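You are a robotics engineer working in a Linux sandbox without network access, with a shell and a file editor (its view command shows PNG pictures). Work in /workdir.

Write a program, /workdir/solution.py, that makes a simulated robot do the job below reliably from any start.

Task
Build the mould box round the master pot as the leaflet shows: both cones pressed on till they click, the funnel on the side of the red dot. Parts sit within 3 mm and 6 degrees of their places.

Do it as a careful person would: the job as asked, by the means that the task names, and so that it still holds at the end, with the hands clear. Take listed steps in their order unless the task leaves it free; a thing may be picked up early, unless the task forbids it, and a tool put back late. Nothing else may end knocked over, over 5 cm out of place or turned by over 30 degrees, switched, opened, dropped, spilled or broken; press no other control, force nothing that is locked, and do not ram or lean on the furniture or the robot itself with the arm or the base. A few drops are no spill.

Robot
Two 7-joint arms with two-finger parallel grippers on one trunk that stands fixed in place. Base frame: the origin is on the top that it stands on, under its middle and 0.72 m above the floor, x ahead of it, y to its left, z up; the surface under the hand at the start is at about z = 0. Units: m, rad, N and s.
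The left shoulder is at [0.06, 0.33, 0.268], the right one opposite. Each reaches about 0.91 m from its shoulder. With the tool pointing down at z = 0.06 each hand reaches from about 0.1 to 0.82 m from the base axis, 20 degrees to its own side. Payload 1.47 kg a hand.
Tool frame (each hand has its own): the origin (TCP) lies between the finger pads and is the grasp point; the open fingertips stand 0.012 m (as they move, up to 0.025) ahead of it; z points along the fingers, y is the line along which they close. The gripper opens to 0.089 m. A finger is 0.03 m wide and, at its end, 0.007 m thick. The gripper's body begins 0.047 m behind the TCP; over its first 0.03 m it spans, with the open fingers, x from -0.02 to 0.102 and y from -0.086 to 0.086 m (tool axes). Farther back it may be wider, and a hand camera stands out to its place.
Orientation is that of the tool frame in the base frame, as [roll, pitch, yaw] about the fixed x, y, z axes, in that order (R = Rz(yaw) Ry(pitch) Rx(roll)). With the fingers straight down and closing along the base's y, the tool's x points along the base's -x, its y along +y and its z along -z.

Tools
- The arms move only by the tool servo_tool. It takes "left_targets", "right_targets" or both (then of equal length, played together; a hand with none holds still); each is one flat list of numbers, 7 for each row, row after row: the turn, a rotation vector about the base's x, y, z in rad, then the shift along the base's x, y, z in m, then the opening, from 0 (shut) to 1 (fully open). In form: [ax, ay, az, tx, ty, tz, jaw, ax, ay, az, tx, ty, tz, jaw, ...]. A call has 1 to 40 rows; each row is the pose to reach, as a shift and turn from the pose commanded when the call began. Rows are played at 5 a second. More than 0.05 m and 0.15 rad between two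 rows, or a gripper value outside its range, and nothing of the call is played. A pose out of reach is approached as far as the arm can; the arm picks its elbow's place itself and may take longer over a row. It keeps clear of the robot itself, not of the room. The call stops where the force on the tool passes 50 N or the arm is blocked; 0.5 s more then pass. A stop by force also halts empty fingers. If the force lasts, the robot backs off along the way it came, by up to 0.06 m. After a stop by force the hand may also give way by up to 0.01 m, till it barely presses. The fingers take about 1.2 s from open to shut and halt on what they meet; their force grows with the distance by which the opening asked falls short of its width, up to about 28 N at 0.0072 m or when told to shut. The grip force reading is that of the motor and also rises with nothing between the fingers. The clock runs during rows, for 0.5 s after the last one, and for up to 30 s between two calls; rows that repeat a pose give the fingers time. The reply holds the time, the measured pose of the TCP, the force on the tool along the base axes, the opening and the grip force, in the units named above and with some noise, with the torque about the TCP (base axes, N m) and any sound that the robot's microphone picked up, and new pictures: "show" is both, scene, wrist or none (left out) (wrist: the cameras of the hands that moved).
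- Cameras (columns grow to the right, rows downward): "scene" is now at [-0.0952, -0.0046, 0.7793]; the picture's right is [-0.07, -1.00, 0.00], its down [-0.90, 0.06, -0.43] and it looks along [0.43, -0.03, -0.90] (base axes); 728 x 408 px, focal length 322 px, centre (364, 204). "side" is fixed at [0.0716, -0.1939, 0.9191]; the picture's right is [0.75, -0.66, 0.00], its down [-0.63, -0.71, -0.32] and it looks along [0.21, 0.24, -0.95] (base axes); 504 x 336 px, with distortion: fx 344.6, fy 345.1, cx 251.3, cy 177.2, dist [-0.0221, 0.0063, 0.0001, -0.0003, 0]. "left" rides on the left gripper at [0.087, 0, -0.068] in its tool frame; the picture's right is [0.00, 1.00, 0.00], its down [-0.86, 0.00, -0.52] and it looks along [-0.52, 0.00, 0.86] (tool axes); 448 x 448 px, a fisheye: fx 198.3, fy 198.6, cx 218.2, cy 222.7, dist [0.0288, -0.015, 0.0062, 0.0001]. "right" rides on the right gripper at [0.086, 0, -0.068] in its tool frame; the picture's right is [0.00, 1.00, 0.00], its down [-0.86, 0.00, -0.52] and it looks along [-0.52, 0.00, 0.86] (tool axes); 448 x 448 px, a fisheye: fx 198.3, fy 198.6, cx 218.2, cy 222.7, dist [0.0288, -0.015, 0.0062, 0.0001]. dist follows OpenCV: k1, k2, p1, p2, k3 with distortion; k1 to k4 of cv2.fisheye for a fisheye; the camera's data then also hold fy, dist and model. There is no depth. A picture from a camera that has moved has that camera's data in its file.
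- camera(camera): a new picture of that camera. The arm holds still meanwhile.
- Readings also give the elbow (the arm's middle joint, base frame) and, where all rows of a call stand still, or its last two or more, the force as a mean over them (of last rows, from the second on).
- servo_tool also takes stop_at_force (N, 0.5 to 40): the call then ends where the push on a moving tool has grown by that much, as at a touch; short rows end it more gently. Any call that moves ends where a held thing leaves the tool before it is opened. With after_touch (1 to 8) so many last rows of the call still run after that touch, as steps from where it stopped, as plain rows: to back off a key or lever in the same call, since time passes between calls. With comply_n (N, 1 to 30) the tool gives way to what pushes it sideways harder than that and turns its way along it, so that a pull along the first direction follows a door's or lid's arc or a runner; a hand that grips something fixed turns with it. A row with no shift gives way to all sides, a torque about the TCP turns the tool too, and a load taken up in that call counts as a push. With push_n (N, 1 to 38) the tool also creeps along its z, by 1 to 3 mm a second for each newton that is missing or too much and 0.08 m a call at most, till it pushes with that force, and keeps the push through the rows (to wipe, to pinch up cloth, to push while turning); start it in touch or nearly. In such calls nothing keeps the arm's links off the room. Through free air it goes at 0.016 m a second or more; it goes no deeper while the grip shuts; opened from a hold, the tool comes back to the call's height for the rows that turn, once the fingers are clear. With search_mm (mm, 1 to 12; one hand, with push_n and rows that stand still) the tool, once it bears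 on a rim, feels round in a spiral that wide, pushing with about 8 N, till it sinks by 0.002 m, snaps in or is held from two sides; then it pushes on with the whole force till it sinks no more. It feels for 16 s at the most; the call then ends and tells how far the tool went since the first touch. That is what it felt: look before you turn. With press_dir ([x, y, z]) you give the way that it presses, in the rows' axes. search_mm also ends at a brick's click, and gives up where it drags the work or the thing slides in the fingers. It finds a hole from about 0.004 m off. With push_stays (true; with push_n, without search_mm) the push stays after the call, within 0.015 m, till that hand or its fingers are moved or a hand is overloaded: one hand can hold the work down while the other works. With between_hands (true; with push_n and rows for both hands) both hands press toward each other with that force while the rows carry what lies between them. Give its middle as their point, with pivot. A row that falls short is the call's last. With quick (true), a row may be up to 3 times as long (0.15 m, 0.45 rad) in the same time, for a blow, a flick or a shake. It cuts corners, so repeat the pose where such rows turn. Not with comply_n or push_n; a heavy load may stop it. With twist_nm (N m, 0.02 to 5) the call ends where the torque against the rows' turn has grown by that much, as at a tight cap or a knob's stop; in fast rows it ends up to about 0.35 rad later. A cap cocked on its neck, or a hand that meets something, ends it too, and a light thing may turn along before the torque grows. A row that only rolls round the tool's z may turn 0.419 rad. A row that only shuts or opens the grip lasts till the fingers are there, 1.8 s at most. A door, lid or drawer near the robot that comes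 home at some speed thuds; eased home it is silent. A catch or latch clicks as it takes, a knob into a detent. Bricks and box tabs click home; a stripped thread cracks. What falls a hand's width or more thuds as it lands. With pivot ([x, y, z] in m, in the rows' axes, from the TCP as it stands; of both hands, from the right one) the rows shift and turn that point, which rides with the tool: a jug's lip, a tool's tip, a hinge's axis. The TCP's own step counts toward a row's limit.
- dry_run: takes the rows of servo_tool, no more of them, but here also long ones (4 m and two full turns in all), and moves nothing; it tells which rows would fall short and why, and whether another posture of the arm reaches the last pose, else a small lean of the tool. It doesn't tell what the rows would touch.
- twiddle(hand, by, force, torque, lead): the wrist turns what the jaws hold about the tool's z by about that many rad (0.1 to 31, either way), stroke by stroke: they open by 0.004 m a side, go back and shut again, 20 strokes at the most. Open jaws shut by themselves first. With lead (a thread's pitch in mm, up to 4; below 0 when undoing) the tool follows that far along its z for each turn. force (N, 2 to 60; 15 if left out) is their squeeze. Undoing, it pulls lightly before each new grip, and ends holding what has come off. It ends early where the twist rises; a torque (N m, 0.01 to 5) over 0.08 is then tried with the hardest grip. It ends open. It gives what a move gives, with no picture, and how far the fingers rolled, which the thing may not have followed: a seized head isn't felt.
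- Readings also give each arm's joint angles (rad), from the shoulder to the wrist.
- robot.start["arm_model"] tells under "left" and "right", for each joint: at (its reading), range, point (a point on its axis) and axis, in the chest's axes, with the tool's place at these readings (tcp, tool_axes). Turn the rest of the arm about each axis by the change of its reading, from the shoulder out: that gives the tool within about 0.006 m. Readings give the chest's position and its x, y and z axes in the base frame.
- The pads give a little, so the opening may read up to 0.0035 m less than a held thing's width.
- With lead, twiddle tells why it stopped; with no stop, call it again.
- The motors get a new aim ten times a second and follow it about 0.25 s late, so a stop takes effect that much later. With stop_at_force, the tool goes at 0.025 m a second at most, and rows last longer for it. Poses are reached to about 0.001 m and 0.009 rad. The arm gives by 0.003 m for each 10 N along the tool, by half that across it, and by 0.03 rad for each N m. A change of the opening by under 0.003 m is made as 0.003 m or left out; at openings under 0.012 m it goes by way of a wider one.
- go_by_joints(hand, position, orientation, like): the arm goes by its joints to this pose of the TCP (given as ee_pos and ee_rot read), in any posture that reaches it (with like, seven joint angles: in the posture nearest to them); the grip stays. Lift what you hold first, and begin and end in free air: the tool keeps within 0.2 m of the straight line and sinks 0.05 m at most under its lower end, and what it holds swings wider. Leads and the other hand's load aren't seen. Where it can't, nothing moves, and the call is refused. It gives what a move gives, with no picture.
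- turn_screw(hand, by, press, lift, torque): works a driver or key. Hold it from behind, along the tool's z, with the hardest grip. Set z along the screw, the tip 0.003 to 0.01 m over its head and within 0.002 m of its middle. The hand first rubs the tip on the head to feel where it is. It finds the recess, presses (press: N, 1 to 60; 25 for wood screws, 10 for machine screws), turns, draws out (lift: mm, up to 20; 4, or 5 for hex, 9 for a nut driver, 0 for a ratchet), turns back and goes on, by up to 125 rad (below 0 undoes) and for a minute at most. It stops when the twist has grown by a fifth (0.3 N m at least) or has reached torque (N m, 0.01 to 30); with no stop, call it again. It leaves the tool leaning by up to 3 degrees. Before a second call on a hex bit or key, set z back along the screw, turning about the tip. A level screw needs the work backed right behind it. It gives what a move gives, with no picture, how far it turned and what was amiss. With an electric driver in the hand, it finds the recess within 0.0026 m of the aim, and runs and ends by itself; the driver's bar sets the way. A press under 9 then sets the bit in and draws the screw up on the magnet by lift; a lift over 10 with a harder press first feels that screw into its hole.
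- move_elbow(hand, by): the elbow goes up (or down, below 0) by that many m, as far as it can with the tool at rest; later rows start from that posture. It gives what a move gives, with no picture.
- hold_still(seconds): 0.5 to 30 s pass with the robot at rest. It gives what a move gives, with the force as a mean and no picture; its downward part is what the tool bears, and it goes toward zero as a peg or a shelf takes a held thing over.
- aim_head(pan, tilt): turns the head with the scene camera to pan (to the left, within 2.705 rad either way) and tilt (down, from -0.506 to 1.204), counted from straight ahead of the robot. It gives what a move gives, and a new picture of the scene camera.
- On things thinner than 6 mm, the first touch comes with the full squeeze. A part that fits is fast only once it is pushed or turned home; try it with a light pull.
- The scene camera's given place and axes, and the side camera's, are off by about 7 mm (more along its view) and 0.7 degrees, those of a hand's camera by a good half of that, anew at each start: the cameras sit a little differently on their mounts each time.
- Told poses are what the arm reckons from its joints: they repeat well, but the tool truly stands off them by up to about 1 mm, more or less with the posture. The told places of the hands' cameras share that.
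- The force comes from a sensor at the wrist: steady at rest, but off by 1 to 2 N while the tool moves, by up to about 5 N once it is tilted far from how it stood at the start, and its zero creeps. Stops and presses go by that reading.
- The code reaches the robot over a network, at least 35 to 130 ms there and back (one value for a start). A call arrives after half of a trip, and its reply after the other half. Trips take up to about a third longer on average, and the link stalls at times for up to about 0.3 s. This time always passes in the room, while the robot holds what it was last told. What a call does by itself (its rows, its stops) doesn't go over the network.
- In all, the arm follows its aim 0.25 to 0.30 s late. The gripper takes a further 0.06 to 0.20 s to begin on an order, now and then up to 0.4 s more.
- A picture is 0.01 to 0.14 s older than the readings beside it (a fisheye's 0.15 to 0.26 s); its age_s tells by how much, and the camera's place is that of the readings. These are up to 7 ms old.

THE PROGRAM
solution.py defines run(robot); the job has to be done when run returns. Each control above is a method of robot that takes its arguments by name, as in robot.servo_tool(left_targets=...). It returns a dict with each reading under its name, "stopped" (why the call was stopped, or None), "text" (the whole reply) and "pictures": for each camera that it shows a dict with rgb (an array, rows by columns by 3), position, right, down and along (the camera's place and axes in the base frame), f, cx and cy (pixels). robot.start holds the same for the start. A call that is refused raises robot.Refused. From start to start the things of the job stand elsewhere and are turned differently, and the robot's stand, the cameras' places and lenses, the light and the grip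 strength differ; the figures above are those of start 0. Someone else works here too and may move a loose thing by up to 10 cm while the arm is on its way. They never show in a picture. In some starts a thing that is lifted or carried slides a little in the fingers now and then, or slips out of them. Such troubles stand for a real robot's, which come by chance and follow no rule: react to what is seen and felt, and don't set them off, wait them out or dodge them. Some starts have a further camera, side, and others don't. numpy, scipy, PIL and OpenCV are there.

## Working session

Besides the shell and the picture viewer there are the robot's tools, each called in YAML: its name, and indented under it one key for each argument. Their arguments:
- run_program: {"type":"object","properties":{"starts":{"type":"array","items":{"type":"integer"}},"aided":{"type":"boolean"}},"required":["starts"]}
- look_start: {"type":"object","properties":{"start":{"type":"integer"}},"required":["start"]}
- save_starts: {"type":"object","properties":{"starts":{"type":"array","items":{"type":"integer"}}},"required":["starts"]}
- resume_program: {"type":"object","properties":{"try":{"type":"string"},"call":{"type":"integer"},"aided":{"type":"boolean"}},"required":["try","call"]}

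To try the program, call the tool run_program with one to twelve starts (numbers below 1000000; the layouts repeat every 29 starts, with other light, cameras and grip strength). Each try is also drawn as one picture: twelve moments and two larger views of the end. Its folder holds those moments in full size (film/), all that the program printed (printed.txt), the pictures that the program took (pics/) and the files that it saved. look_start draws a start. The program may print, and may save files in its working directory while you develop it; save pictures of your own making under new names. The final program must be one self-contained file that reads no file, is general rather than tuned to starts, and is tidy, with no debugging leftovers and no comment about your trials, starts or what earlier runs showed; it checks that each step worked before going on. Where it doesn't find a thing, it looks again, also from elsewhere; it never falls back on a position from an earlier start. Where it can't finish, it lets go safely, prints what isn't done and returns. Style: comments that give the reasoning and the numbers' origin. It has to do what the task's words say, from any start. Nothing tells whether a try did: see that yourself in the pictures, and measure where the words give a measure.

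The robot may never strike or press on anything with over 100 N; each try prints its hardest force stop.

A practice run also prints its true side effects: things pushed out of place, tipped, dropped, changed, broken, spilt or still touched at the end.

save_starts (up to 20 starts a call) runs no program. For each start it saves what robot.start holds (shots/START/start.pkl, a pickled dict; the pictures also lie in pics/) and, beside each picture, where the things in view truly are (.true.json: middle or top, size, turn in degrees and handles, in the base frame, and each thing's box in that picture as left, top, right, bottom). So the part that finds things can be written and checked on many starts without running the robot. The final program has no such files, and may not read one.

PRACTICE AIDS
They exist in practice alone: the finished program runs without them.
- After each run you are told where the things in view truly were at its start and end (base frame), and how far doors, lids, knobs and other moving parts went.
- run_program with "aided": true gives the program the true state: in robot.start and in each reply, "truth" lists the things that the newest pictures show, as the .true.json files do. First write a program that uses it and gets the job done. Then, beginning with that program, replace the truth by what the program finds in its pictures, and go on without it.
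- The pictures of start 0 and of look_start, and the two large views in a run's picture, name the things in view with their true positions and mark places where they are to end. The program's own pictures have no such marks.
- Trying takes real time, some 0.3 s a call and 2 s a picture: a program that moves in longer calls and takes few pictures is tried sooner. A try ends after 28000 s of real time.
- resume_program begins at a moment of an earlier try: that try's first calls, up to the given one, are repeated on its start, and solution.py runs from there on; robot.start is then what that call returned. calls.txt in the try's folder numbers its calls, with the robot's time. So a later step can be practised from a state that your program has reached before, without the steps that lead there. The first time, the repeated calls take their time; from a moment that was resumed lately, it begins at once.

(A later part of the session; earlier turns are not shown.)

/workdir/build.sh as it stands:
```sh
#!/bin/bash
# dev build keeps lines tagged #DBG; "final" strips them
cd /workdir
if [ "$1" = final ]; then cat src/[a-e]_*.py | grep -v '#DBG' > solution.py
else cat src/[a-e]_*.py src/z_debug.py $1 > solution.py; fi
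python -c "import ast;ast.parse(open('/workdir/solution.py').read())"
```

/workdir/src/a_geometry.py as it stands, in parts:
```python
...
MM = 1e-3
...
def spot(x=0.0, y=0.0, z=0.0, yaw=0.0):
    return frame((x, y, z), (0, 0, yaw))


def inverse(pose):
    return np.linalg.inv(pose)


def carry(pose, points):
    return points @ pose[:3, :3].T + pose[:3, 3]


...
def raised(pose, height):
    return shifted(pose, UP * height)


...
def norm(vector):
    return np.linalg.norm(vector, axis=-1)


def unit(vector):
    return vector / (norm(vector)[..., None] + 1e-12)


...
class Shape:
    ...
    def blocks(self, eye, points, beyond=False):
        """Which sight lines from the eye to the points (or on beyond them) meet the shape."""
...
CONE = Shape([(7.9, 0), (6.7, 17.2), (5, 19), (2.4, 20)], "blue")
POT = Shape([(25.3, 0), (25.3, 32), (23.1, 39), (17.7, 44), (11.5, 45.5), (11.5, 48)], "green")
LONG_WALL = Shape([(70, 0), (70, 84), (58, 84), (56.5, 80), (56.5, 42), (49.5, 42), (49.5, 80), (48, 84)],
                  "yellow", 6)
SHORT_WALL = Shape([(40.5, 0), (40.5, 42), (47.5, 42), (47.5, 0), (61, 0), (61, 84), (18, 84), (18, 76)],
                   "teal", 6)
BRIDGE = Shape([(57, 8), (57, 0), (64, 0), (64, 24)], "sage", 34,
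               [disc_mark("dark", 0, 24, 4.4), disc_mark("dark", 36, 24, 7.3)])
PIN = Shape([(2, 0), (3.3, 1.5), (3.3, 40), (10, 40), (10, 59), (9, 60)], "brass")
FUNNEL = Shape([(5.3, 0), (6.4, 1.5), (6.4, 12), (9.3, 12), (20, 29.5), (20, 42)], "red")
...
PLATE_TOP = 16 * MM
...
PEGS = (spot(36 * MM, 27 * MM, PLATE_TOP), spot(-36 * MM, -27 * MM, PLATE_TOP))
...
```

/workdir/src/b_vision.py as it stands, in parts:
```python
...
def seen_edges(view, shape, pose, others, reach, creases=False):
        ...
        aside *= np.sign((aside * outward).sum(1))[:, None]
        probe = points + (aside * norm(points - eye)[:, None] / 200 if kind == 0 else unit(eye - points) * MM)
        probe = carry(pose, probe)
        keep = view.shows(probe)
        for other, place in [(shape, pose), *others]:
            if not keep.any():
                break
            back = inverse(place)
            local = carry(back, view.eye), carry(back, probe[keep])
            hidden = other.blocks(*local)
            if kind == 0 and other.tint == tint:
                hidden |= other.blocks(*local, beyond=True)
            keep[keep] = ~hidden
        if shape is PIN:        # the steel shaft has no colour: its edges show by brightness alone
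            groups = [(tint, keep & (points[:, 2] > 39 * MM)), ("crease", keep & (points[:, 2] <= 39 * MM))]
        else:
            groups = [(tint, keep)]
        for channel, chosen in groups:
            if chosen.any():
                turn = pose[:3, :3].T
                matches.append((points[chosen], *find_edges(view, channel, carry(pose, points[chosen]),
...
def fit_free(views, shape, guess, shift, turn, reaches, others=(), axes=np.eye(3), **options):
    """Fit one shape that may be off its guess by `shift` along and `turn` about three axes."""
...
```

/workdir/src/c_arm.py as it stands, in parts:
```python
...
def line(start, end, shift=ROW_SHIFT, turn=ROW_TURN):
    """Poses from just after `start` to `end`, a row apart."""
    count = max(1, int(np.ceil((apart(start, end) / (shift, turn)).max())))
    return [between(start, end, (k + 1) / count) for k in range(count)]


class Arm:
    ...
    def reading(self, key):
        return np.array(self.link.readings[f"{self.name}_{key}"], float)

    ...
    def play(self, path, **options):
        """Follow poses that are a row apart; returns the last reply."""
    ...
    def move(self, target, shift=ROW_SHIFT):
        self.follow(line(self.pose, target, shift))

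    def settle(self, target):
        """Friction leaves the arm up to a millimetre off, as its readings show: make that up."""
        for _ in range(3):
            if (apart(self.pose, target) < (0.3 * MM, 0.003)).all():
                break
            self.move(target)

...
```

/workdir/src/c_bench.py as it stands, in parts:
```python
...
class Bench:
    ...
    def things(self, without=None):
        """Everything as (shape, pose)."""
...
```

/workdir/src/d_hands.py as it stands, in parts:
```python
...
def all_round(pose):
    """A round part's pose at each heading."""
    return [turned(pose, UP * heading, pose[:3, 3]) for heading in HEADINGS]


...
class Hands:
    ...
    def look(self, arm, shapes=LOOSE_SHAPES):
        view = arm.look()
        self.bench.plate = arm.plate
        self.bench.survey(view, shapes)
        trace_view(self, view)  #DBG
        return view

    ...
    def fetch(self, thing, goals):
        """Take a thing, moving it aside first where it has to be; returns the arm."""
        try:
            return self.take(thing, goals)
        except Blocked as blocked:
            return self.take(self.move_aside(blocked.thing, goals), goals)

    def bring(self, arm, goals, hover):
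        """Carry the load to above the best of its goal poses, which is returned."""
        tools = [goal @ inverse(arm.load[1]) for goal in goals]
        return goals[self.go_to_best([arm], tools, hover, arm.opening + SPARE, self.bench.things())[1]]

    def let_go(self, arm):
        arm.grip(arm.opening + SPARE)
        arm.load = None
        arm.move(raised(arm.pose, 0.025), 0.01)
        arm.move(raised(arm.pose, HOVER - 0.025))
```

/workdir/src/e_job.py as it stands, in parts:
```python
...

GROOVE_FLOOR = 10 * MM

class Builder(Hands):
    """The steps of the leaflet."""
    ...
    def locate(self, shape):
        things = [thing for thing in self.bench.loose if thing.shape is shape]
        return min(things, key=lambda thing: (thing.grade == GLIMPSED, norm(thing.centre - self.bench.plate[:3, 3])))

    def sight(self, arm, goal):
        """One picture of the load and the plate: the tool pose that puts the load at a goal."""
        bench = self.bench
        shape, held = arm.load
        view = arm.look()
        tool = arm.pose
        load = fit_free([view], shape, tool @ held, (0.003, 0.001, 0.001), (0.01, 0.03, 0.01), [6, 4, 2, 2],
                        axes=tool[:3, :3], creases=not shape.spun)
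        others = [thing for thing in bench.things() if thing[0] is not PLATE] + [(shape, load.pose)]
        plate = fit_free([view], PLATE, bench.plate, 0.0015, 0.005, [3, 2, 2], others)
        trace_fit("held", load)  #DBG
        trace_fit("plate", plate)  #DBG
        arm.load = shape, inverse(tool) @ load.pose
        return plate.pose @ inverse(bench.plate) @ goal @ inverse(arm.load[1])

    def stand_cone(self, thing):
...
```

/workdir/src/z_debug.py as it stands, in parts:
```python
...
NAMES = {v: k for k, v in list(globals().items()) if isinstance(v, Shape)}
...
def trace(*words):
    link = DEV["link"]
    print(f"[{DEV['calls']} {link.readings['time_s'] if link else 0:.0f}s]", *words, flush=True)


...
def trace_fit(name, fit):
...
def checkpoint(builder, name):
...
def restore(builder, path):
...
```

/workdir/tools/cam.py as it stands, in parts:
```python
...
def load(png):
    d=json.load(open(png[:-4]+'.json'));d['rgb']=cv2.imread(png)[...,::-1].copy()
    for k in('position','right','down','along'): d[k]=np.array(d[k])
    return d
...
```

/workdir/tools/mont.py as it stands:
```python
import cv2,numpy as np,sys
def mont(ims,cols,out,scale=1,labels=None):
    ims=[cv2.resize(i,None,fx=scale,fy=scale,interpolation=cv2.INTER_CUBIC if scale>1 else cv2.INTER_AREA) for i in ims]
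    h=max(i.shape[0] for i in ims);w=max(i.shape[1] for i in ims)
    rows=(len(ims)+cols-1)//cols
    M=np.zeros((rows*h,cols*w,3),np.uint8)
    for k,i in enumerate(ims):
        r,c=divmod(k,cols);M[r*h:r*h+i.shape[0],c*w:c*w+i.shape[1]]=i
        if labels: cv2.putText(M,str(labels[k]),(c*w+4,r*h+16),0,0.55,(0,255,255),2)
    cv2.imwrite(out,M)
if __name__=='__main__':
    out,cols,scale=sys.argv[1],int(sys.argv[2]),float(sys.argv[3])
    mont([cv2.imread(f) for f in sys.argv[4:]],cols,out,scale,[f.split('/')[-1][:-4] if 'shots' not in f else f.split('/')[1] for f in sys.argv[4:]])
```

resume_program:
  try: "011_start0"
  call: 65
  aided: true

```text
start 0: the program ran to its end; ended at 150 s after 44 calls; force stops 0; side effects: none; picture: runs/012_start0/film.png
truly, at the start (base frame, m): master pot middle [0.454, -0.089, 0.024], turned 87.0 degrees; long wall middle [0.257, 0.215, 0.046], turned -90.0 degrees; short wall middle [0.367, 0.215, 0.046], turned -90.0 degrees; long wall middle [0.312, 0.215, 0.046], turned -90.0 degrees; short wall middle [0.422, 0.215, 0.046], turned -90.0 degrees; pouring bridge middle [0.138, -0.078, 0.012], turned 133.0 degrees; weight pin middle [0.281, -0.202, 0.01], turned 63.0 degrees; small funnel middle [0.253, -0.311, 0.021], turned -108.0 degrees; register cone middle [0.308, -0.133, 0.007], turned 166.0 degrees; register cone middle [0.39, -0.146, 0.007], turned 33.0 degrees; mould box leaflet middle [0.635, -0.001, 0.128], turned -91.0 degrees
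truly, at the end (base frame, m): master pot middle [0.454, -0.089, 0.024], turned 87.0 degrees; long wall middle [0.257, 0.215, 0.046], turned -90.0 degrees; short wall middle [0.367, 0.215, 0.046], turned -90.0 degrees; long wall middle [0.312, 0.215, 0.046], turned -90.0 degrees; short wall middle [0.422, 0.215, 0.046], turned -90.0 degrees; pouring bridge middle [0.138, -0.078, 0.012], turned 133.0 degrees; weight pin middle [0.281, -0.202, 0.01], turned 63.0 degrees; small funnel middle [0.253, -0.311, 0.021], turned -108.0 degrees; register cone middle [0.364, -0.036, 0.026], turned -76.0 degrees; register cone middle [0.39, -0.146, 0.007], turned 33.0 degrees; mould box leaflet middle [0.635, -0.001, 0.128], turned -91.0 degrees; votive lid middle [0.34, 0.82, 0.015], turned -70.0 degrees; votive candle middle [0.34, 0.92, 0.027], turned 90.0 degrees
 angles: [-0.506, -0.468, -0.466, 2.11, -0.202, 1.457, 0.19]
left_elbow: [-0.0301, 0.3071, 0.5512]
right_ee_pos: [0.3651, -0.0387, 0.0458]
right_ee_rot: [3.138, 0.007, 2.175]
right_force: [1.6, -0.5, -2.3]
right_ft_torque: [0.03, 0.16, 0.0]
right_opening: 0.0153
right_grip_force: 27.9
right_joint angles: [1.777, 0.333, -0.981, 2.405, 0.49, 0.599, -1.765]
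right_elbow: [0.077, -0.1999, 0.535]
right joints allow a turn about the tool's z of: [4.712, -1.571]
chest position: [0.0001, 0.0002, 0.2682]
chest axes: [[1.0, 0.0, 0.0], [0.0, 1.0, 0.0], [0.0, 0.0, 1.0]]
head pan, tilt: [-0.072, 1.122]
heard: snap
stopped in row 5 (right hand): the force on the tool changed by as much as was asked; the commanded pose now lies on the row's line, as far along as the tool got
[99 142s] 25 [ 0.77 -0.23 -0.48] [-3.9 -7.8 17.7] None
time_s: 141.7
left_ee_pos: [0.2203, 0.6504, 0.3403]
left_ee_rot: [3.138, 0.002, 1.096]
left_force: [-0.3, -0.3, -0.2]
left_ft_torque: [0.05, -0.05, 0.0]
left_opening: 0.0887
left_grip_force: 0.0
left_joint angles: [-0.506, -0.468, -0.466, 2.11, -0.202, 1.457, 0.19]
left_elbow: [-0.0301, 0.3071, 0.5512]
right_ee_pos: [0.3653, -0.0385, 0.0458]
right_ee_rot: [-3.134, 0.009, 2.171]
right_force: [-3.9, -7.8, 17.7]
right_ft_torque: [-0.2, 0.3, 0.03]
right_opening: 0.0153
right_grip_force: 28.2
right_joint angles: [1.768, 0.342, -0.976, 2.393, 0.487, 0.618, -1.761]
right_elbow: [0.078, -0.198, 0.5339]
right joints allow a turn about the tool's z of: [4.712, -1.571]
chest position: [0.0001, 0.0002, 0.2682]
chest axes: [[1.0, 0.0, 0.0002], [0.0, 1.0, 0.0], [-0.0002, 0.0, 1.0]]
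head pan, tilt: [-0.072, 1.122]
[101 144s] 35 [ 0.17  0.57 -3.98] [-5.6 -9.1 24.4] None
time_s: 143.9
left_ee_pos: [0.2203, 0.6504, 0.3403]
left_ee_rot: [3.138, 0.002, 1.096]
left_force: [-0.1, -0.4, 0.1]
left_ft_torque: [0.06, -0.01, 0.0]
left_opening: 0.0887
left_grip_force: 0.1
left_joint angles: [-0.506, -0.468, -0.466, 2.11, -0.202, 1.457, 0.19]
left_elbow: [-0.0301, 0.3071, 0.5512]
right_ee_pos: [0.3647, -0.0377, 0.0423]
right_ee_rot: [-3.134, 0.009, 2.173]
right_force: [-5.6, -9.1, 24.4]
right_ft_torque: [-0.2, 0.29, 0.02]
right_opening: 0.0153
right_grip_force: 28.2
right_joint angles: [1.756, 0.351, -0.958, 2.393, 0.499, 0.611, -1.768]
right_elbow: [0.079, -0.1951, 0.533]
right joints allow a turn about the tool's z of: [4.712, -1.571]
chest position: [0.0, 0.0002, 0.2682]
chest axes: [[1.0, 0.0, 0.0003], [0.0, 1.0, 0.0], [-0.0003, 0.0, 1.0]]
head pan, tilt: [-0.072, 1.122]
```

```bash
cd /workdir && grep -v -E '^(left_|right_|chest|head|time_s|right joints)' runs/012_start0/printed.txt | cut -c1-250; cd runs/012_start0; ls . pics; python ../../tools/mont.py /workdir/view/m.png 4 1 fit_*.jpg;  python ../../tools/mont.py /workdir/view/m2.png 3 1.3 $(ls pics/*_right.png | tail -3)
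```

```text
[69 111s]    fit sure: x [  0.9  -1.5  -0.    0.   -0.  -81.5] share 1.00 merit 0.82 n 15
[69 111s] map POT[456 -91] l0 y20 g1 e[ 2 -2  0] | CONE[ 391 -149] l95 y33 g2 e[ 1 -3  0] | FUNNEL[ 255 -315] l0 y8 g1 e[ 2 -4  0] | HOLDER[ 313 -272] l0 y-180 g1 | BRIDGE[140 -80] l0 y133 g1 e[ 2 -2  0] | CONE[341 -10] l0 y-4 g2 e[ 2 -3 -1] | PIN[ 2
[69 111s]    fit found: x [-0.9  1.6  0.   0.  -0.  -0. ] share 1.00 merit 0.83 n 28
[71 111s] plan right cost 1.6 pick [340  -9  57] h135 t0 open 31 place [365 -38  47] h140 t0 asked 2
[74 116s] map CONE[340  -9] l0 y-4 g2 e[ 1 -2 -1] | HOLDER[ 313 -274] l0 y-179 g1 ; all: BCCFHPP
[74 116s]    fit found: x [ 1.  -0.7  0.  -0.   0.  -0. ] share 1.00 merit 0.94 n 26
[81 125s] gripped 15.3 of 15; off [-0.2  0.5  0. ] F [0.3 0.2 0.1]
[86 129s]    fit held: x [ 0.6  0.2 -0.9 -2.  10.8  0. ] share 0.86 merit 0.57 n 36
[86 129s]    fit plate: x [-0.2  0.1  0.3 -4.6 -2.  -0.6] share 0.99 merit 0.87 n 229
[86 129s] tool [364 -38  46] h125 t-1 [[-0.7604  0.6493 -0.0108  0.0001]
 [ 0.6494  0.7605 -0.0014  0.0002]
 [ 0.0073 -0.0081 -0.9999  0.0298]
 [ 0.      0.      0.      1.    ]]
[89 130s]    fit held: x [ 0.5  0.6  0.   2.  -5.  -0. ] share 0.83 merit 0.63 n 30
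[89 130s]    fit plate: x [ 0.   0.3  0.3 -4.7 -1.3 -0.4] share 1.00 merit 0.88 n 220
[89 130s] tool [[-0.5677  0.8232  0.0051  0.3645]
 [ 0.8232  0.5677 -0.0091 -0.0383]
 [-0.0104 -0.001  -0.9999  0.0463]
 [ 0.      0.      0.      1.    ]] [[-0.7605  0.6494 -0.0059  0.0006]
 [ 0.6494  0.7605  0.0006  0.0008]
 [ 0.0049 -0.0033 -1.      0.0298]
 [ 0.      0.      0.      1.    ]]
[92 133s] CHECKPOINT overpeg real 81s
[93 135s] 3 [ 0.27 -0.03  0.72] [0.4 0.  0.7] stopped in row 7 (right hand): the force on the tool changed by as much as was asked; the commanded pose now lies on the row's line, as far along as the tool got
stopped in row 7 (right hand): the force on the tool changed by as much as was asked; the commanded pose now lies on the row's line, as far along as the tool got
[95 137s] 8 [0.27 0.37 0.72] [ 0.7 -0.7  2. ] stopped in row 4 (right hand): the force on the tool changed by as much as was asked; the commanded pose now lies on the row's line, as far along as the tool got
stopped in row 4 (right hand): the force on the tool changed by as much as was asked; the commanded pose now lies on the row's line, as far along as the tool got
[97 140s]    reply: stopped in row 5 (right hand): the force on the tool changed by as much as was asked; the commanded pose now lies on the row's line, as far along as the tool got {'heard': 'snap'}
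[97 140s] 15 [ 0.57 -0.43 -0.48] [ 1.6 -0.5 -2.3] stopped in row 5 (right hand): the force on the tool changed by as much as was asked; the commanded pose now lies on the row's line, as far along as the tool got
heard: snap
stopped in row 5 (right hand): the force on the tool changed by as much as was asked; the commanded pose now lies on the row's line, as far along as the tool got
[99 142s] 25 [ 0.77 -0.23 -0.48] [-3.9 -7.8 17.7] None
[101 144s] 35 [ 0.17  0.57 -3.98] [-5.6 -9.1 24.4] None
.:
calls.txt
film
film.png
fit_0069_000_sure.jpg
fit_0069_001_found.jpg
fit_0074_002_found.jpg
fit_0086_003_held.jpg
fit_0086_004_plate.jpg
fit_0089_005_held.jpg
fit_0089_006_plate.jpg
pics
printed.txt
solution.py
state_overpeg.pkl

pics:
081_right.json
081_right.png
086_right.json
086_right.png
091_right.json
091_right.png
105_right.json
105_right.png
109_right.json
109_right.png
126_right.json
126_right.png
131_right.json
131_right.png
```

View /workdir/view/m.png

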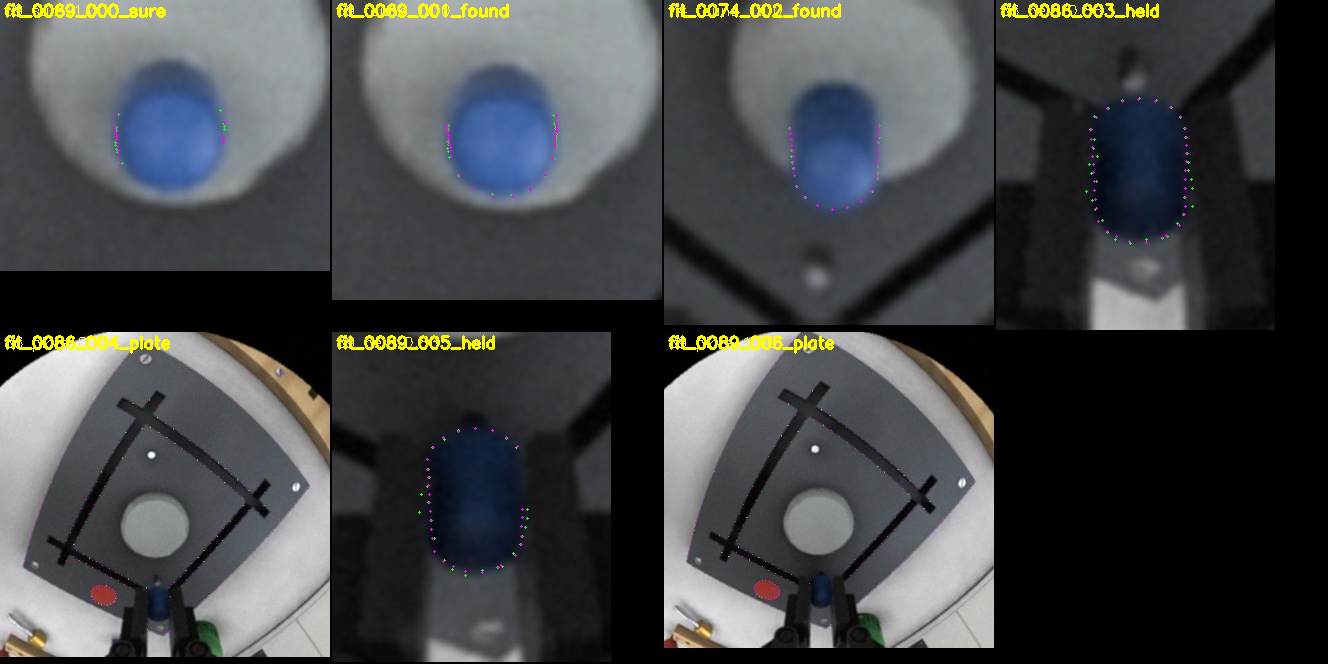

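View /workdir/view/m2.png

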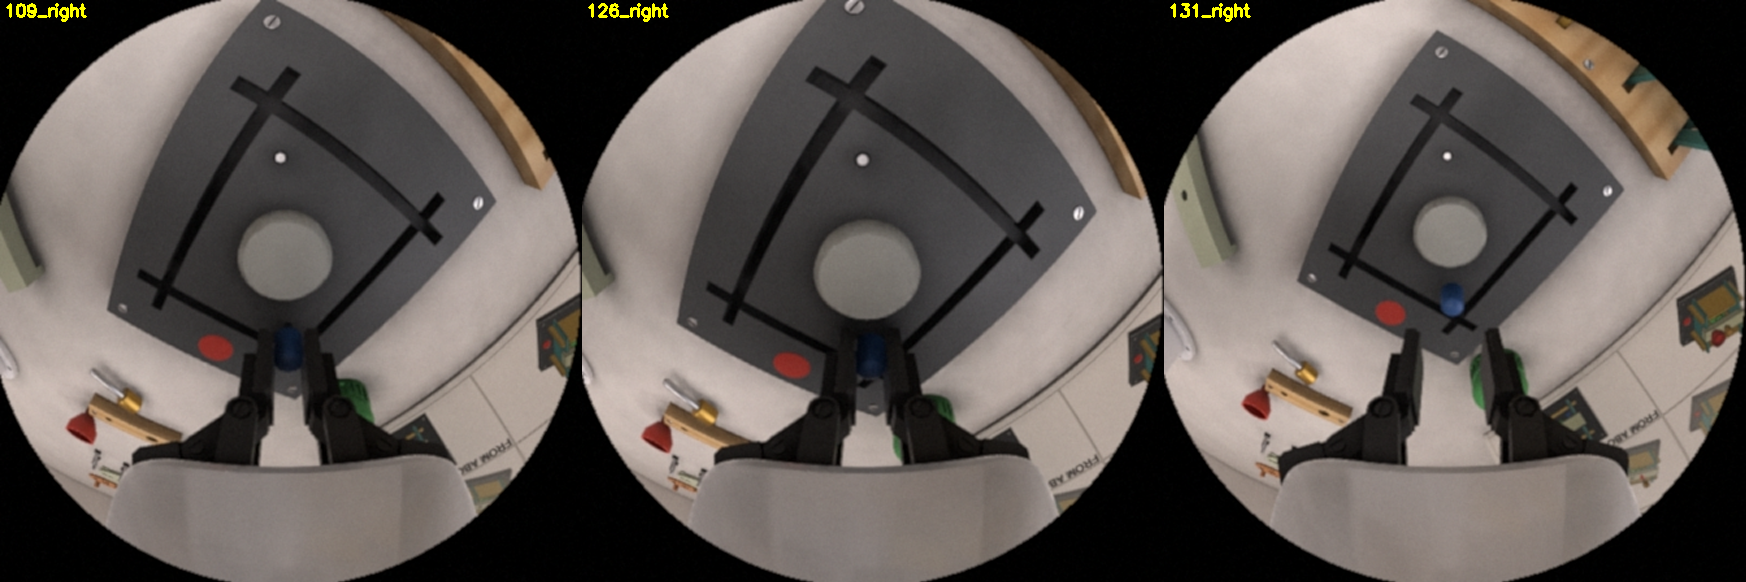

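```bash
cd /workdir && python - <<'E'
def sub(f,a,b):
    s=open(f).read(); assert a in s,(f,a); open(f,'w').write(s.replace(a,b))
sub('src/b_vision.py',"""            local = carry(back, view.eye), carry(back, probe[keep])
            hidden = other.blocks(*local)
            if kind == 0 and other.tint == tint:
                hidden |= other.blocks(*local, beyond=True)
""","""            origin, points_there = carry(back, view.eye), carry(back, probe[keep])
            slack = 0 if place is pose else 3 * MM      # what the shape stands on does not hide it
            hidden = other.blocks(origin, points_there + unit(origin - points_there) * slack)
            if kind == 0 and other.tint == tint:
                hidden |= other.blocks(origin, points_there, beyond=True)
""")
sub('src/e_job.py',"(0.003, 0.001, 0.001), (0.01, 0.03, 0.01)","(0.003, 0, 0.002), (0, 0.03, 0)")
E
cat > exp/e3.py <<'E'
def probe(b, thing, seats, entry, forces=(3, 8)):
    goals = lambda _: [b.bench.plate @ seat for seat in seats]
    arm = b.fetch(thing, goals)
    shape = arm.load[0]
    goal = b.bring(arm, goals(None), entry + 0.012)
    tool = b.sight(arm, goal)
    arm.move(raised(tool, entry + 0.003))
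    tool = b.sight(arm, goal)
    arm.settle(raised(tool, entry + 0.003))
    checkpoint(b, "over" + NAMES[shape] + str(len(b.bench.built)))
    for f in forces:
        r = arm.play(line(arm.pose, raised(tool, -0.008), 3*MM), stop_at_force=f)
        trace("DEPTH", NAMES[shape], f, np.round((arm.pose - tool)[:3,3]*1000,2), arm.reading("force"), bool(r["stopped"]), r.get("heard"))
    b.let_go(arm)
    view = arm.look()
    fit = fit_free([view], shape, goal, 0.002, 0.02, [5, 3, 2], b.bench.things(), creases=not shape.spun)
    trace_fit("seated", fit)
    b.bench.built.append((shape, inverse(b.bench.plate) @ goal))
    checkpoint(b, "built" + str(len(b.bench.built)))

@guarded
def run(robot):
    b = Builder(robot)
    restore(b, "/workdir/runs/011_start0/state_stood.pkl")
    c = min((t for t in b.bench.loose if t.shape is CONE), key=lambda t: norm(t.centre - b.bench.plate[:3,3]))
    probe(b, c, all_round(PEGS[0]), 0.008, (3, 6, 9, 12, 15))
    c = b.stand_cone(b.locate(CONE))
    probe(b, c, all_round(PEGS[1]), 0.008, (3, 6, 9, 12, 15))
    probe(b, b.locate(POT), all_round(spot(z=PLATE_TOP)), 0.011)
    for y in (44, -44):
        probe(b, b.locate(LONG_WALL), [spot(0, y*MM, GROOVE_FLOOR, a) for a in (0, np.pi)], 0.007)
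E
./build.sh exp/e3.py
```

```text
(no output)
```

resume_program:
  try: "011_start0"
  call: 65
  aided: true

```text
start 0: the program ran to its end; ended at 299 s after 180 calls; force stops 0; side effects: none; picture: runs/013_start0/film.png
truly, at the start (base frame, m): master pot middle [0.454, -0.089, 0.024], turned 87.0 degrees; long wall middle [0.257, 0.215, 0.046], turned -90.0 degrees; short wall middle [0.367, 0.215, 0.046], turned -90.0 degrees; long wall middle [0.312, 0.215, 0.046], turned -90.0 degrees; short wall middle [0.422, 0.215, 0.046], turned -90.0 degrees; pouring bridge middle [0.138, -0.078, 0.012], turned 133.0 degrees; weight pin middle [0.281, -0.202, 0.01], turned 63.0 degrees; small funnel middle [0.253, -0.311, 0.021], turned -108.0 degrees; register cone middle [0.308, -0.133, 0.007], turned 166.0 degrees; register cone middle [0.39, -0.146, 0.007], turned 33.0 degrees; mould box leaflet middle [0.635, -0.001, 0.128], turned -91.0 degrees
truly, at the end (base frame, m): master pot middle [0.337, -0.001, 0.04], turned 109.0 degrees; long wall middle [0.293, 0.0, 0.046], turned -90.0 degrees; short wall middle [0.367, 0.215, 0.046], turned -90.0 degrees; long wall middle [0.381, 0.0, 0.046], turned -90.0 degrees; short wall middle [0.422, 0.215, 0.046], turned -90.0 degrees; pouring bridge middle [0.138, -0.078, 0.012], turned 133.0 degrees; weight pin middle [0.281, -0.202, 0.01], turned 63.0 degrees; small funnel middle [0.253, -0.311, 0.021], turned -108.0 degrees; register cone middle [0.364, -0.036, 0.026], turned -59.0 degrees; register cone middle [0.31, 0.036, 0.026], turned -68.0 degrees; mould box leaflet middle [0.635, -0.001, 0.128], turned -91.0 degrees; votive lid middle [0.34, 0.82, 0.015], turned -70.0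 degrees; votive candle middle [0.34, 0.92, 0.027], turned 90.0 degrees
83 merit 0.61 n 110
[175 228s]    fit plate: x [ 0.4  0.7  1.  -3.2 -5.   0.8] share 1.00 merit 0.91 n 187
[178 230s]    fit held: x [-0.  -0.   0.1  0.  -5.6 -0. ] share 0.76 merit 0.57 n 110
[178 230s]    fit plate: x [ 0.   0.7  1.1 -2.8 -4.9  0.7] share 0.99 merit 0.89 n 188
[181 233s] CHECKPOINT overPOT2 real 101s
[182 235s] DEPTH POT 3 [0.45 0.24 0.17] [ 0.7 -0.1 -0.3] True None
[183 236s] DEPTH POT 8 [0.55 0.54 0.07] [ 0.7 -0.4  0.3] True None
[188 240s]    fit seated: x [ -0.5   0.1   2.2 -11.8 -17.6  -0.1] share 1.00 merit 0.80 n 97
[188 240s] CHECKPOINT built3 real 108s
[190 240s] plan right cost 1.8 pick [313 214  86] h90 t0 open 22 place [382  -2  92] h90 t0 asked 2
[193 246s] map  ; all: BFHP
[193 246s]    fit found: x [ 0.9  0.9  0.4 -1.8 -4.3  0.7] share 0.98 merit 0.79 n 117
[200 255s] gripped 6.1 of 6; off [0.1 0.  0.2] F [-0.1 -0.2 -0.1]
[205 260s]    fit held: x [0.2 0.  0.3 0.  3.  0. ] share 0.31 merit 0.26 n 132
[205 260s]    fit plate: x [-0.2  0.1  0.3 -3.5 -4.8 -1.1] share 0.98 merit 0.86 n 185
[208 262s]    fit held: x [ 0.1  0.   0.2  0.  -1.1  0. ] share 0.29 merit 0.23 n 133
[208 262s]    fit plate: x [ 0.1  0.3  0.3 -4.3 -5.3 -0.8] share 0.99 merit 0.93 n 184
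[208 262s] CHECKPOINT overLONG_WALL3 real 124s
[209 264s] DEPTH LONG_WALL 3 [-0.39  0.09 -6.32] [ 0.5 -0.6  0.4] True None
[210 265s] DEPTH LONG_WALL 8 [-0.29  0.09 -6.42] [ 0.1 -1.1  2.6] False None
[215 269s]    fit seated: x [  0.5  -0.2  -1.1 -32.2   2.4   0.8] share 0.84 merit 0.65 n 148
[215 269s] CHECKPOINT built4 real 131s
[217 269s] plan right cost 1.6 pick [258 214  86] h90 t0 open 22 place [294  -2  92] h90 t0 asked 2
[220 273s] map  ; all: BFHP
[220 273s]    fit found: x [ 1.1  0.9  0.2 -5.9 -3.9  1.9] share 0.95 merit 0.76 n 117
[227 282s] gripped 6.1 of 6; off [-0.2 -0.6  0.4] F [ 0.  -0.1 -0.2]
[232 287s]    fit held: x [ 0.3  0.   0.5  0.  -0.8  0. ] share 0.27 merit 0.23 n 132
[232 287s]    fit plate: x [ 0.5  0.6  0.8 -3.8  1.1  0.6] share 0.88 merit 0.79 n 130
[235 288s]    fit held: x [ 0.1  0.  -0.2  0.   3.7  0. ] share 0.38 merit 0.27 n 133
[235 288s]    fit plate: x [ 0.2  0.5  0.4 -4.3  1.   0.5] share 0.89 merit 0.82 n 123
[238 291s] CHECKPOINT overLONG_WALL4 real 151s
[239 293s] DEPTH LONG_WALL 3 [-0.33  0.22 -5.92] [0.4 0.2 0.1] True None
[240 294s] DEPTH LONG_WALL 8 [-0.43  0.22 -5.92] [-0.5  0.   0.4] True None
[245 298s]    fit seated: x [  0.4   0.8  -0.5 -21.6   5.6   0. ] share 0.86 merit 0.64 n 147
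[245 298s] CHECKPOINT built5 real 156s
```

```bash
cd /workdir && head -n 62 runs/013_start0/printed.txt | cut -c1-200; cd runs/013_start0; python ../../tools/mont.py /workdir/view/m.png 5 1 $(ls fit_*.jpg | grep -v plate | tail -20);  python ../../tools/mont.py /workdir/view/m2.png 4 1 $(ls pics/*_right.png | tail -8)
```

```text
[69 111s]    fit sure: x [ 0.  -0.   0.   0.   0.  -0.4] share 1.00 merit 0.84 n 21
[69 111s] map POT[456 -91] l0 y20 g1 e[ 2 -2  0] | CONE[ 391 -149] l95 y33 g2 e[ 1 -3  0] | FUNNEL[ 255 -315] l0 y8 g1 e[ 2 -4  0] | HOLDER[ 313 -272] l0 y-180 g1 | BRIDGE[140 -80] l0 y133 g1 e[ 2 -2 
[69 111s]    fit found: x [-0.3  0.5 -0.  -0.  -0.  -0. ] share 1.00 merit 0.82 n 35
[71 111s] plan right cost 1.6 pick [340  -9  57] h135 t0 open 31 place [365 -38  47] h135 t0 asked 2
[74 116s] map CONE[340  -9] l0 y-0 g2 e[ 1 -2 -1] | HOLDER[ 314 -274] l0 y1 g1 ; all: BCCFHPP
[74 116s]    fit found: x [ 0.9 -0.9 -0.  -0.   0.   1.1] share 1.00 merit 0.86 n 35
[81 125s] gripped 15.3 of 15; off [ 0.3 -0.4 -0.3] F [0.8 0.2 0.3]
[86 129s]    fit held: x [  1.    0.   -0.5  -0.  -11.7  -0. ] share 0.83 merit 0.58 n 36
[86 129s]    fit plate: x [-0.3  0.4  0.1 -3.7 -1.1  0. ] share 1.00 merit 0.91 n 226
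[89 130s]    fit held: x [ 0.5  0.  -0.8 -0.  -2.  -0. ] share 0.83 merit 0.59 n 36
[89 130s]    fit plate: x [-0.2  0.5  0.3 -3.7 -1.1 -0.3] share 0.99 merit 0.90 n 221
[92 133s] CHECKPOINT overCONE0 real 20s
[93 135s] DEPTH CONE 3 [-0.35 -0.32  0.83] [1.1 0.  1.1] True None
[94 136s] DEPTH CONE 6 [ 0.15 -0.02  0.73] [ 0.3 -0.3  2.5] True None
[95 137s] DEPTH CONE 9 [ 0.05 -0.02  0.73] [ 0.2 -0.5  1.5] True None
[96 138s]    reply: stopped in row 3 (right hand): the force on the tool changed by as much as was asked; the commanded pose now lies on the row's line, as far along as the tool got {'heard': 'snap'}
[96 138s] DEPTH CONE 12 [ 0.25 -0.52 -0.37] [ 0.6 -0.2 -1.4] True snap
[97 140s] DEPTH CONE 15 [ 0.15 -0.42 -0.37] [ 0.1 -1.   0.9] True None
[102 144s]    fit seated: x [-0.3  0.4  2.3 -7.8  4.7 -0. ] share 1.00 merit 0.83 n 35
[102 144s] CHECKPOINT built1 real 29s
[104 144s] plan right cost 3.3 pick [ 400 -142   27] h33 t-5 open 31 place [342 -17  56] h105 t66 asked 2
[107 150s]    fit sure: x [  0.  -0.   0.  -0.   0. -96.] share 0.96 merit 0.39 n 98
[107 150s] map POT[455 -90] l0 y-7 g2 e[ 1 -1  0] | PIN[ 313 -227] l90 y138 g1 e[ 32 -25   0] ; all: BCFHPP
[107 150s]    fit found: x [-1.2 -0.5 -0.   0.  -0.   5. ] share 0.97 merit 0.59 n 35
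[114 160s] gripped 15.6 of 15; off [0.1 0.8 0. ] F [ 0.5 -0.1  0. ]
[119 166s]    fit held: x [ 2.8  0.  -2.3 -0.   1.9  0. ] share 0.69 merit 0.48 n 35
[119 166s]    fit plate: x [ 0.3  0.2  0.9 -4.6 -1.4  0.6] share 1.00 merit 0.87 n 134
[120 169s] put down True [ 0.1 -0.2  3.2]
[125 174s]    fit sure: x [ -0.   -0.4  -0.    0.   -0.  121.3] share 1.00 merit 0.61 n 35
[125 174s] map CONE[340  -8] l0 y18 g2 e[ 2 -1 -1] ; all: BCFHPP
[125 174s]    fit found: x [-0.1 -1.2 -0.   0.  -0.   5.3] share 0.83 merit 0.71 n 35
[127 174s] plan right cost 1.6 pick [340  -9  57] h90 t0 open 31 place [311  34  47] h116 t-0 asked 2
[130 180s] map CONE[340  -9] l0 y19 g2 e[ 2 -2 -1] | BRIDGE[138 -81] l0 y133 g1 e[ 0 -3  0] ; all: BCFHPP
[130 180s]    fit found: x [-0.2 -1.2 -0.  -0.   0.   0.3] share 1.00 merit 0.91 n 36
[137 189s] gripped 15.3 of 15; off [-0.3  0.   0.1] F [0.8 0.3 0.1]
[142 193s]    fit held: x [ 0.1  0.  -0.  -0.  -2.6  0. ] share 0.42 merit 0.26 n 36
[142 193s]    fit plate: x [ 0.6  1.1  1.5 -2.3 -1.6  0.4] share 0.98 merit 0.91 n 172
[145 195s]    fit held: x [ 1.9  0.  -2.6 -0.   2.6  0. ] share 0.69 merit 0.43 n 36
[145 195s]    fit plate: x [ 0.4  0.7  1.4 -2.  -2.1  0.6] share 1.00 merit 0.92 n 161
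[148 197s] CHECKPOINT overCONE1 real 70s
[149 199s] DEPTH CONE 3 [-0.05 -0.29  1.49] [ 0.7 -0.1  0.5] True None
[150 200s] DEPTH CONE 6 [0.15 0.11 1.49] [ 0.5 -0.3  1. ] True None
[151 201s] DEPTH CONE 9 [-0.25  0.51  1.69] [ 0.8 -0.3  0.9] True None
[152 203s] DEPTH CONE 12 [-0.25  0.51  1.69] [ 0.8 -0.4  1.6] True None
[153 204s]    reply: stopped in row 4 (right hand): the force on the tool changed by as much as was asked; the commanded pose now lies on the row's line, as far along as the tool got {'heard': 'snap'}
[153 204s] DEPTH CONE 15 [-0.45  0.51  0.49] [ 0.1 -0.3 -1.5] True snap
[158 209s]    fit seated: x [ 0.4  0.9  2.1  2.4 -1.3  0. ] share 1.00 merit 0.91 n 35
[158 209s] CHECKPOINT built2 real 80s
[160 209s] plan right cost 1.0 pick [455 -90  37] h135 t0 open 67 place [338  -2  53] h142 t-0 asked 2
[163 214s] map PIN[ 288 -236] l90 y63 g1 e[  7 -34   0] | HOLDER[ 313 -273] l0 y-0 g1 ; all: BFHPP
[163 214s]    fit found: x [  0.6  -0.3  -0.   -0.   -0.  -16.1] share 0.97 merit 0.71 n 98
[170 224s] gripped 51.3 of 51; off [0.6 0.1 0.3] F [ 0.9 -0.3  0.3]
[175 228s]    fit held: x [ 0.7 -0.  -1.7  0.  30.3 -0. ] share 0.83 merit 0.61 n 110
[175 228s]    fit plate: x [ 0.4  0.7  1.  -3.2 -5.   0.8] share 1.00 merit 0.91 n 187
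[178 230s]    fit held: x [-0.  -0.   0.1  0.  -5.6 -0. ] share 0.76 merit 0.57 n 110
[178 230s]    fit plate: x [ 0.   0.7  1.1 -2.8 -4.9  0.7] share 0.99 merit 0.89 n 188
[181 233s] CHECKPOINT overPOT2 real 101s
[182 235s] DEPTH POT 3 [0.45 0.24 0.17] [ 0.7 -0.1 -0.3] True None
[183 236s] DEPTH POT 8 [0.55 0.54 0.07] [ 0.7 -0.4  0.3] True None
[188 240s]    fit seated: x [ -0.5   0.1   2.2 -11.8 -17.6  -0.1] share 1.00 merit 0.80 n 97
[188 240s] CHECKPOINT built3 real 108s
[190 240s] plan right cost 1.8 pick [313 214  86] h90 t0 open 22 place [382  -2  92] h90 t0 asked 2
```

View /workdir/view/m.png

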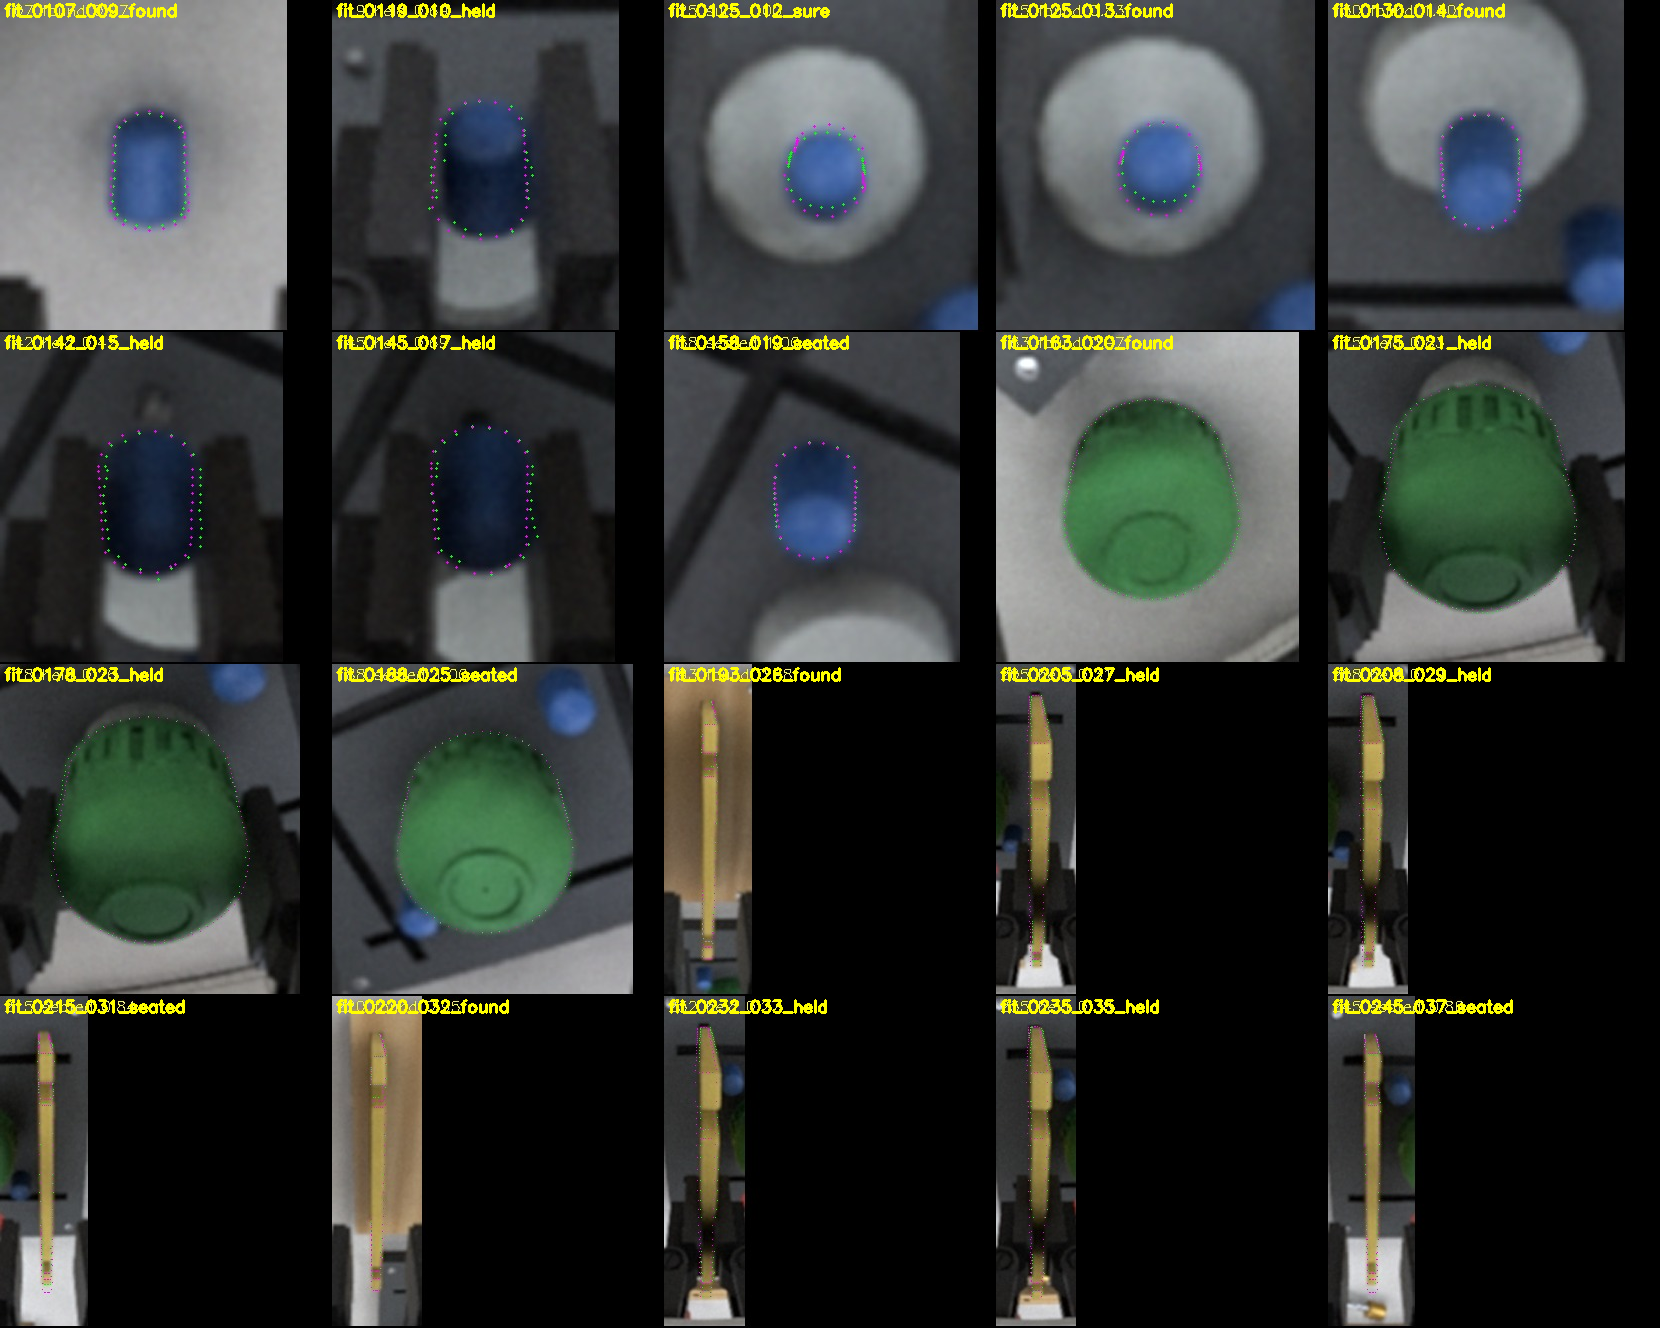

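View /workdir/view/m2.png

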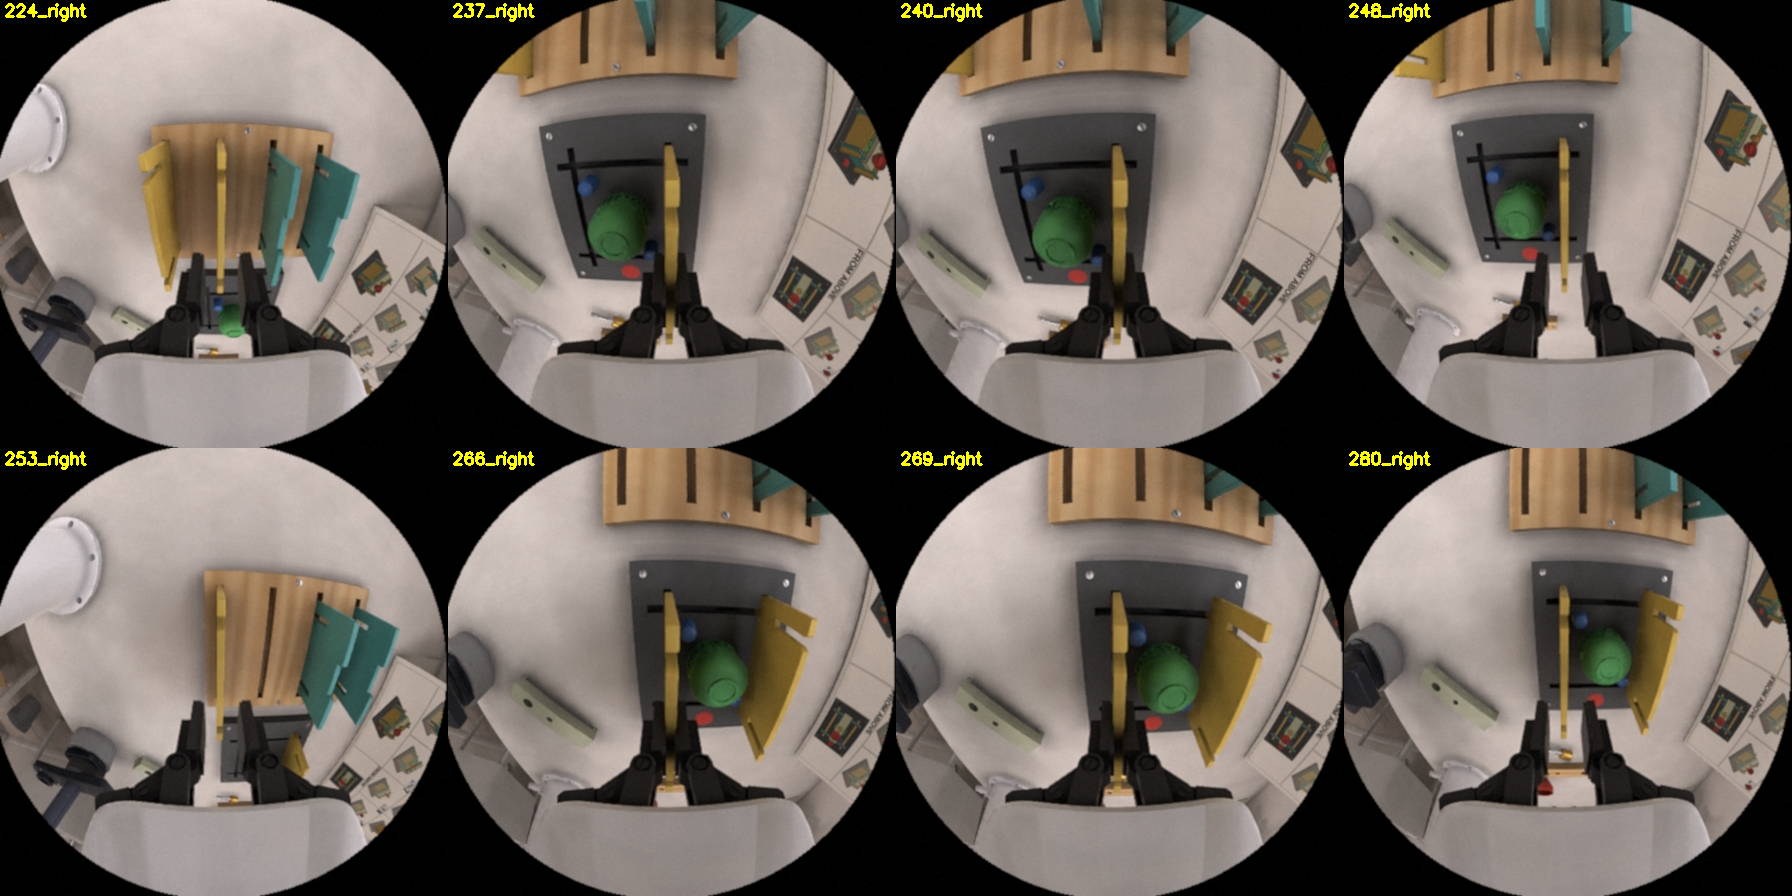

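```bash
cd /workdir && python - <<'E'
def sub(f,a,b):
    s=open(f).read(); assert a in s,(f,a); open(f,'w').write(s.replace(a,b))
sub('src/e_job.py',"(0.003, 0, 0.002), (0, 0.03, 0), [6, 4, 2, 2]","(0.003, 0.001, 0.0002 if shape.spun else 0.002), (0.004, 0.03, 0.004), [6, 4, 4]")
sub('src/e_job.py',"GROOVE_FLOOR = 10 * MM","GROOVE_FLOOR = 4 * MM")
s=open('exp/e3.py').read()
s=s[:s.index('@guarded')]
open('exp/e4.py','w').write(s+'''@guarded
def run(robot):
    b = Builder(robot)
    restore(b, "/workdir/runs/013_start0/state_built5.pkl")
    b.bench.built[3:] = [(s, raised(p, -0.006)) for s, p in b.bench.built[3:]]
    for x in (53, -53):
        probe(b, b.locate(SHORT_WALL), [spot(x*MM, 0, GROOVE_FLOOR, a) for a in (np.pi/2, -np.pi/2)], 0.084)
    probe(b, b.locate(BRIDGE), [spot(z=0.072)], 0.016)
    probe(b, b.locate(PIN), all_round(spot(z=0.064)), 0.032)
    probe(b, b.locate(FUNNEL), all_round(spot(0.036, 0, 0.084)), 0.012)
''')
E
./build.sh exp/e4.py
```

```text
(no output)
```

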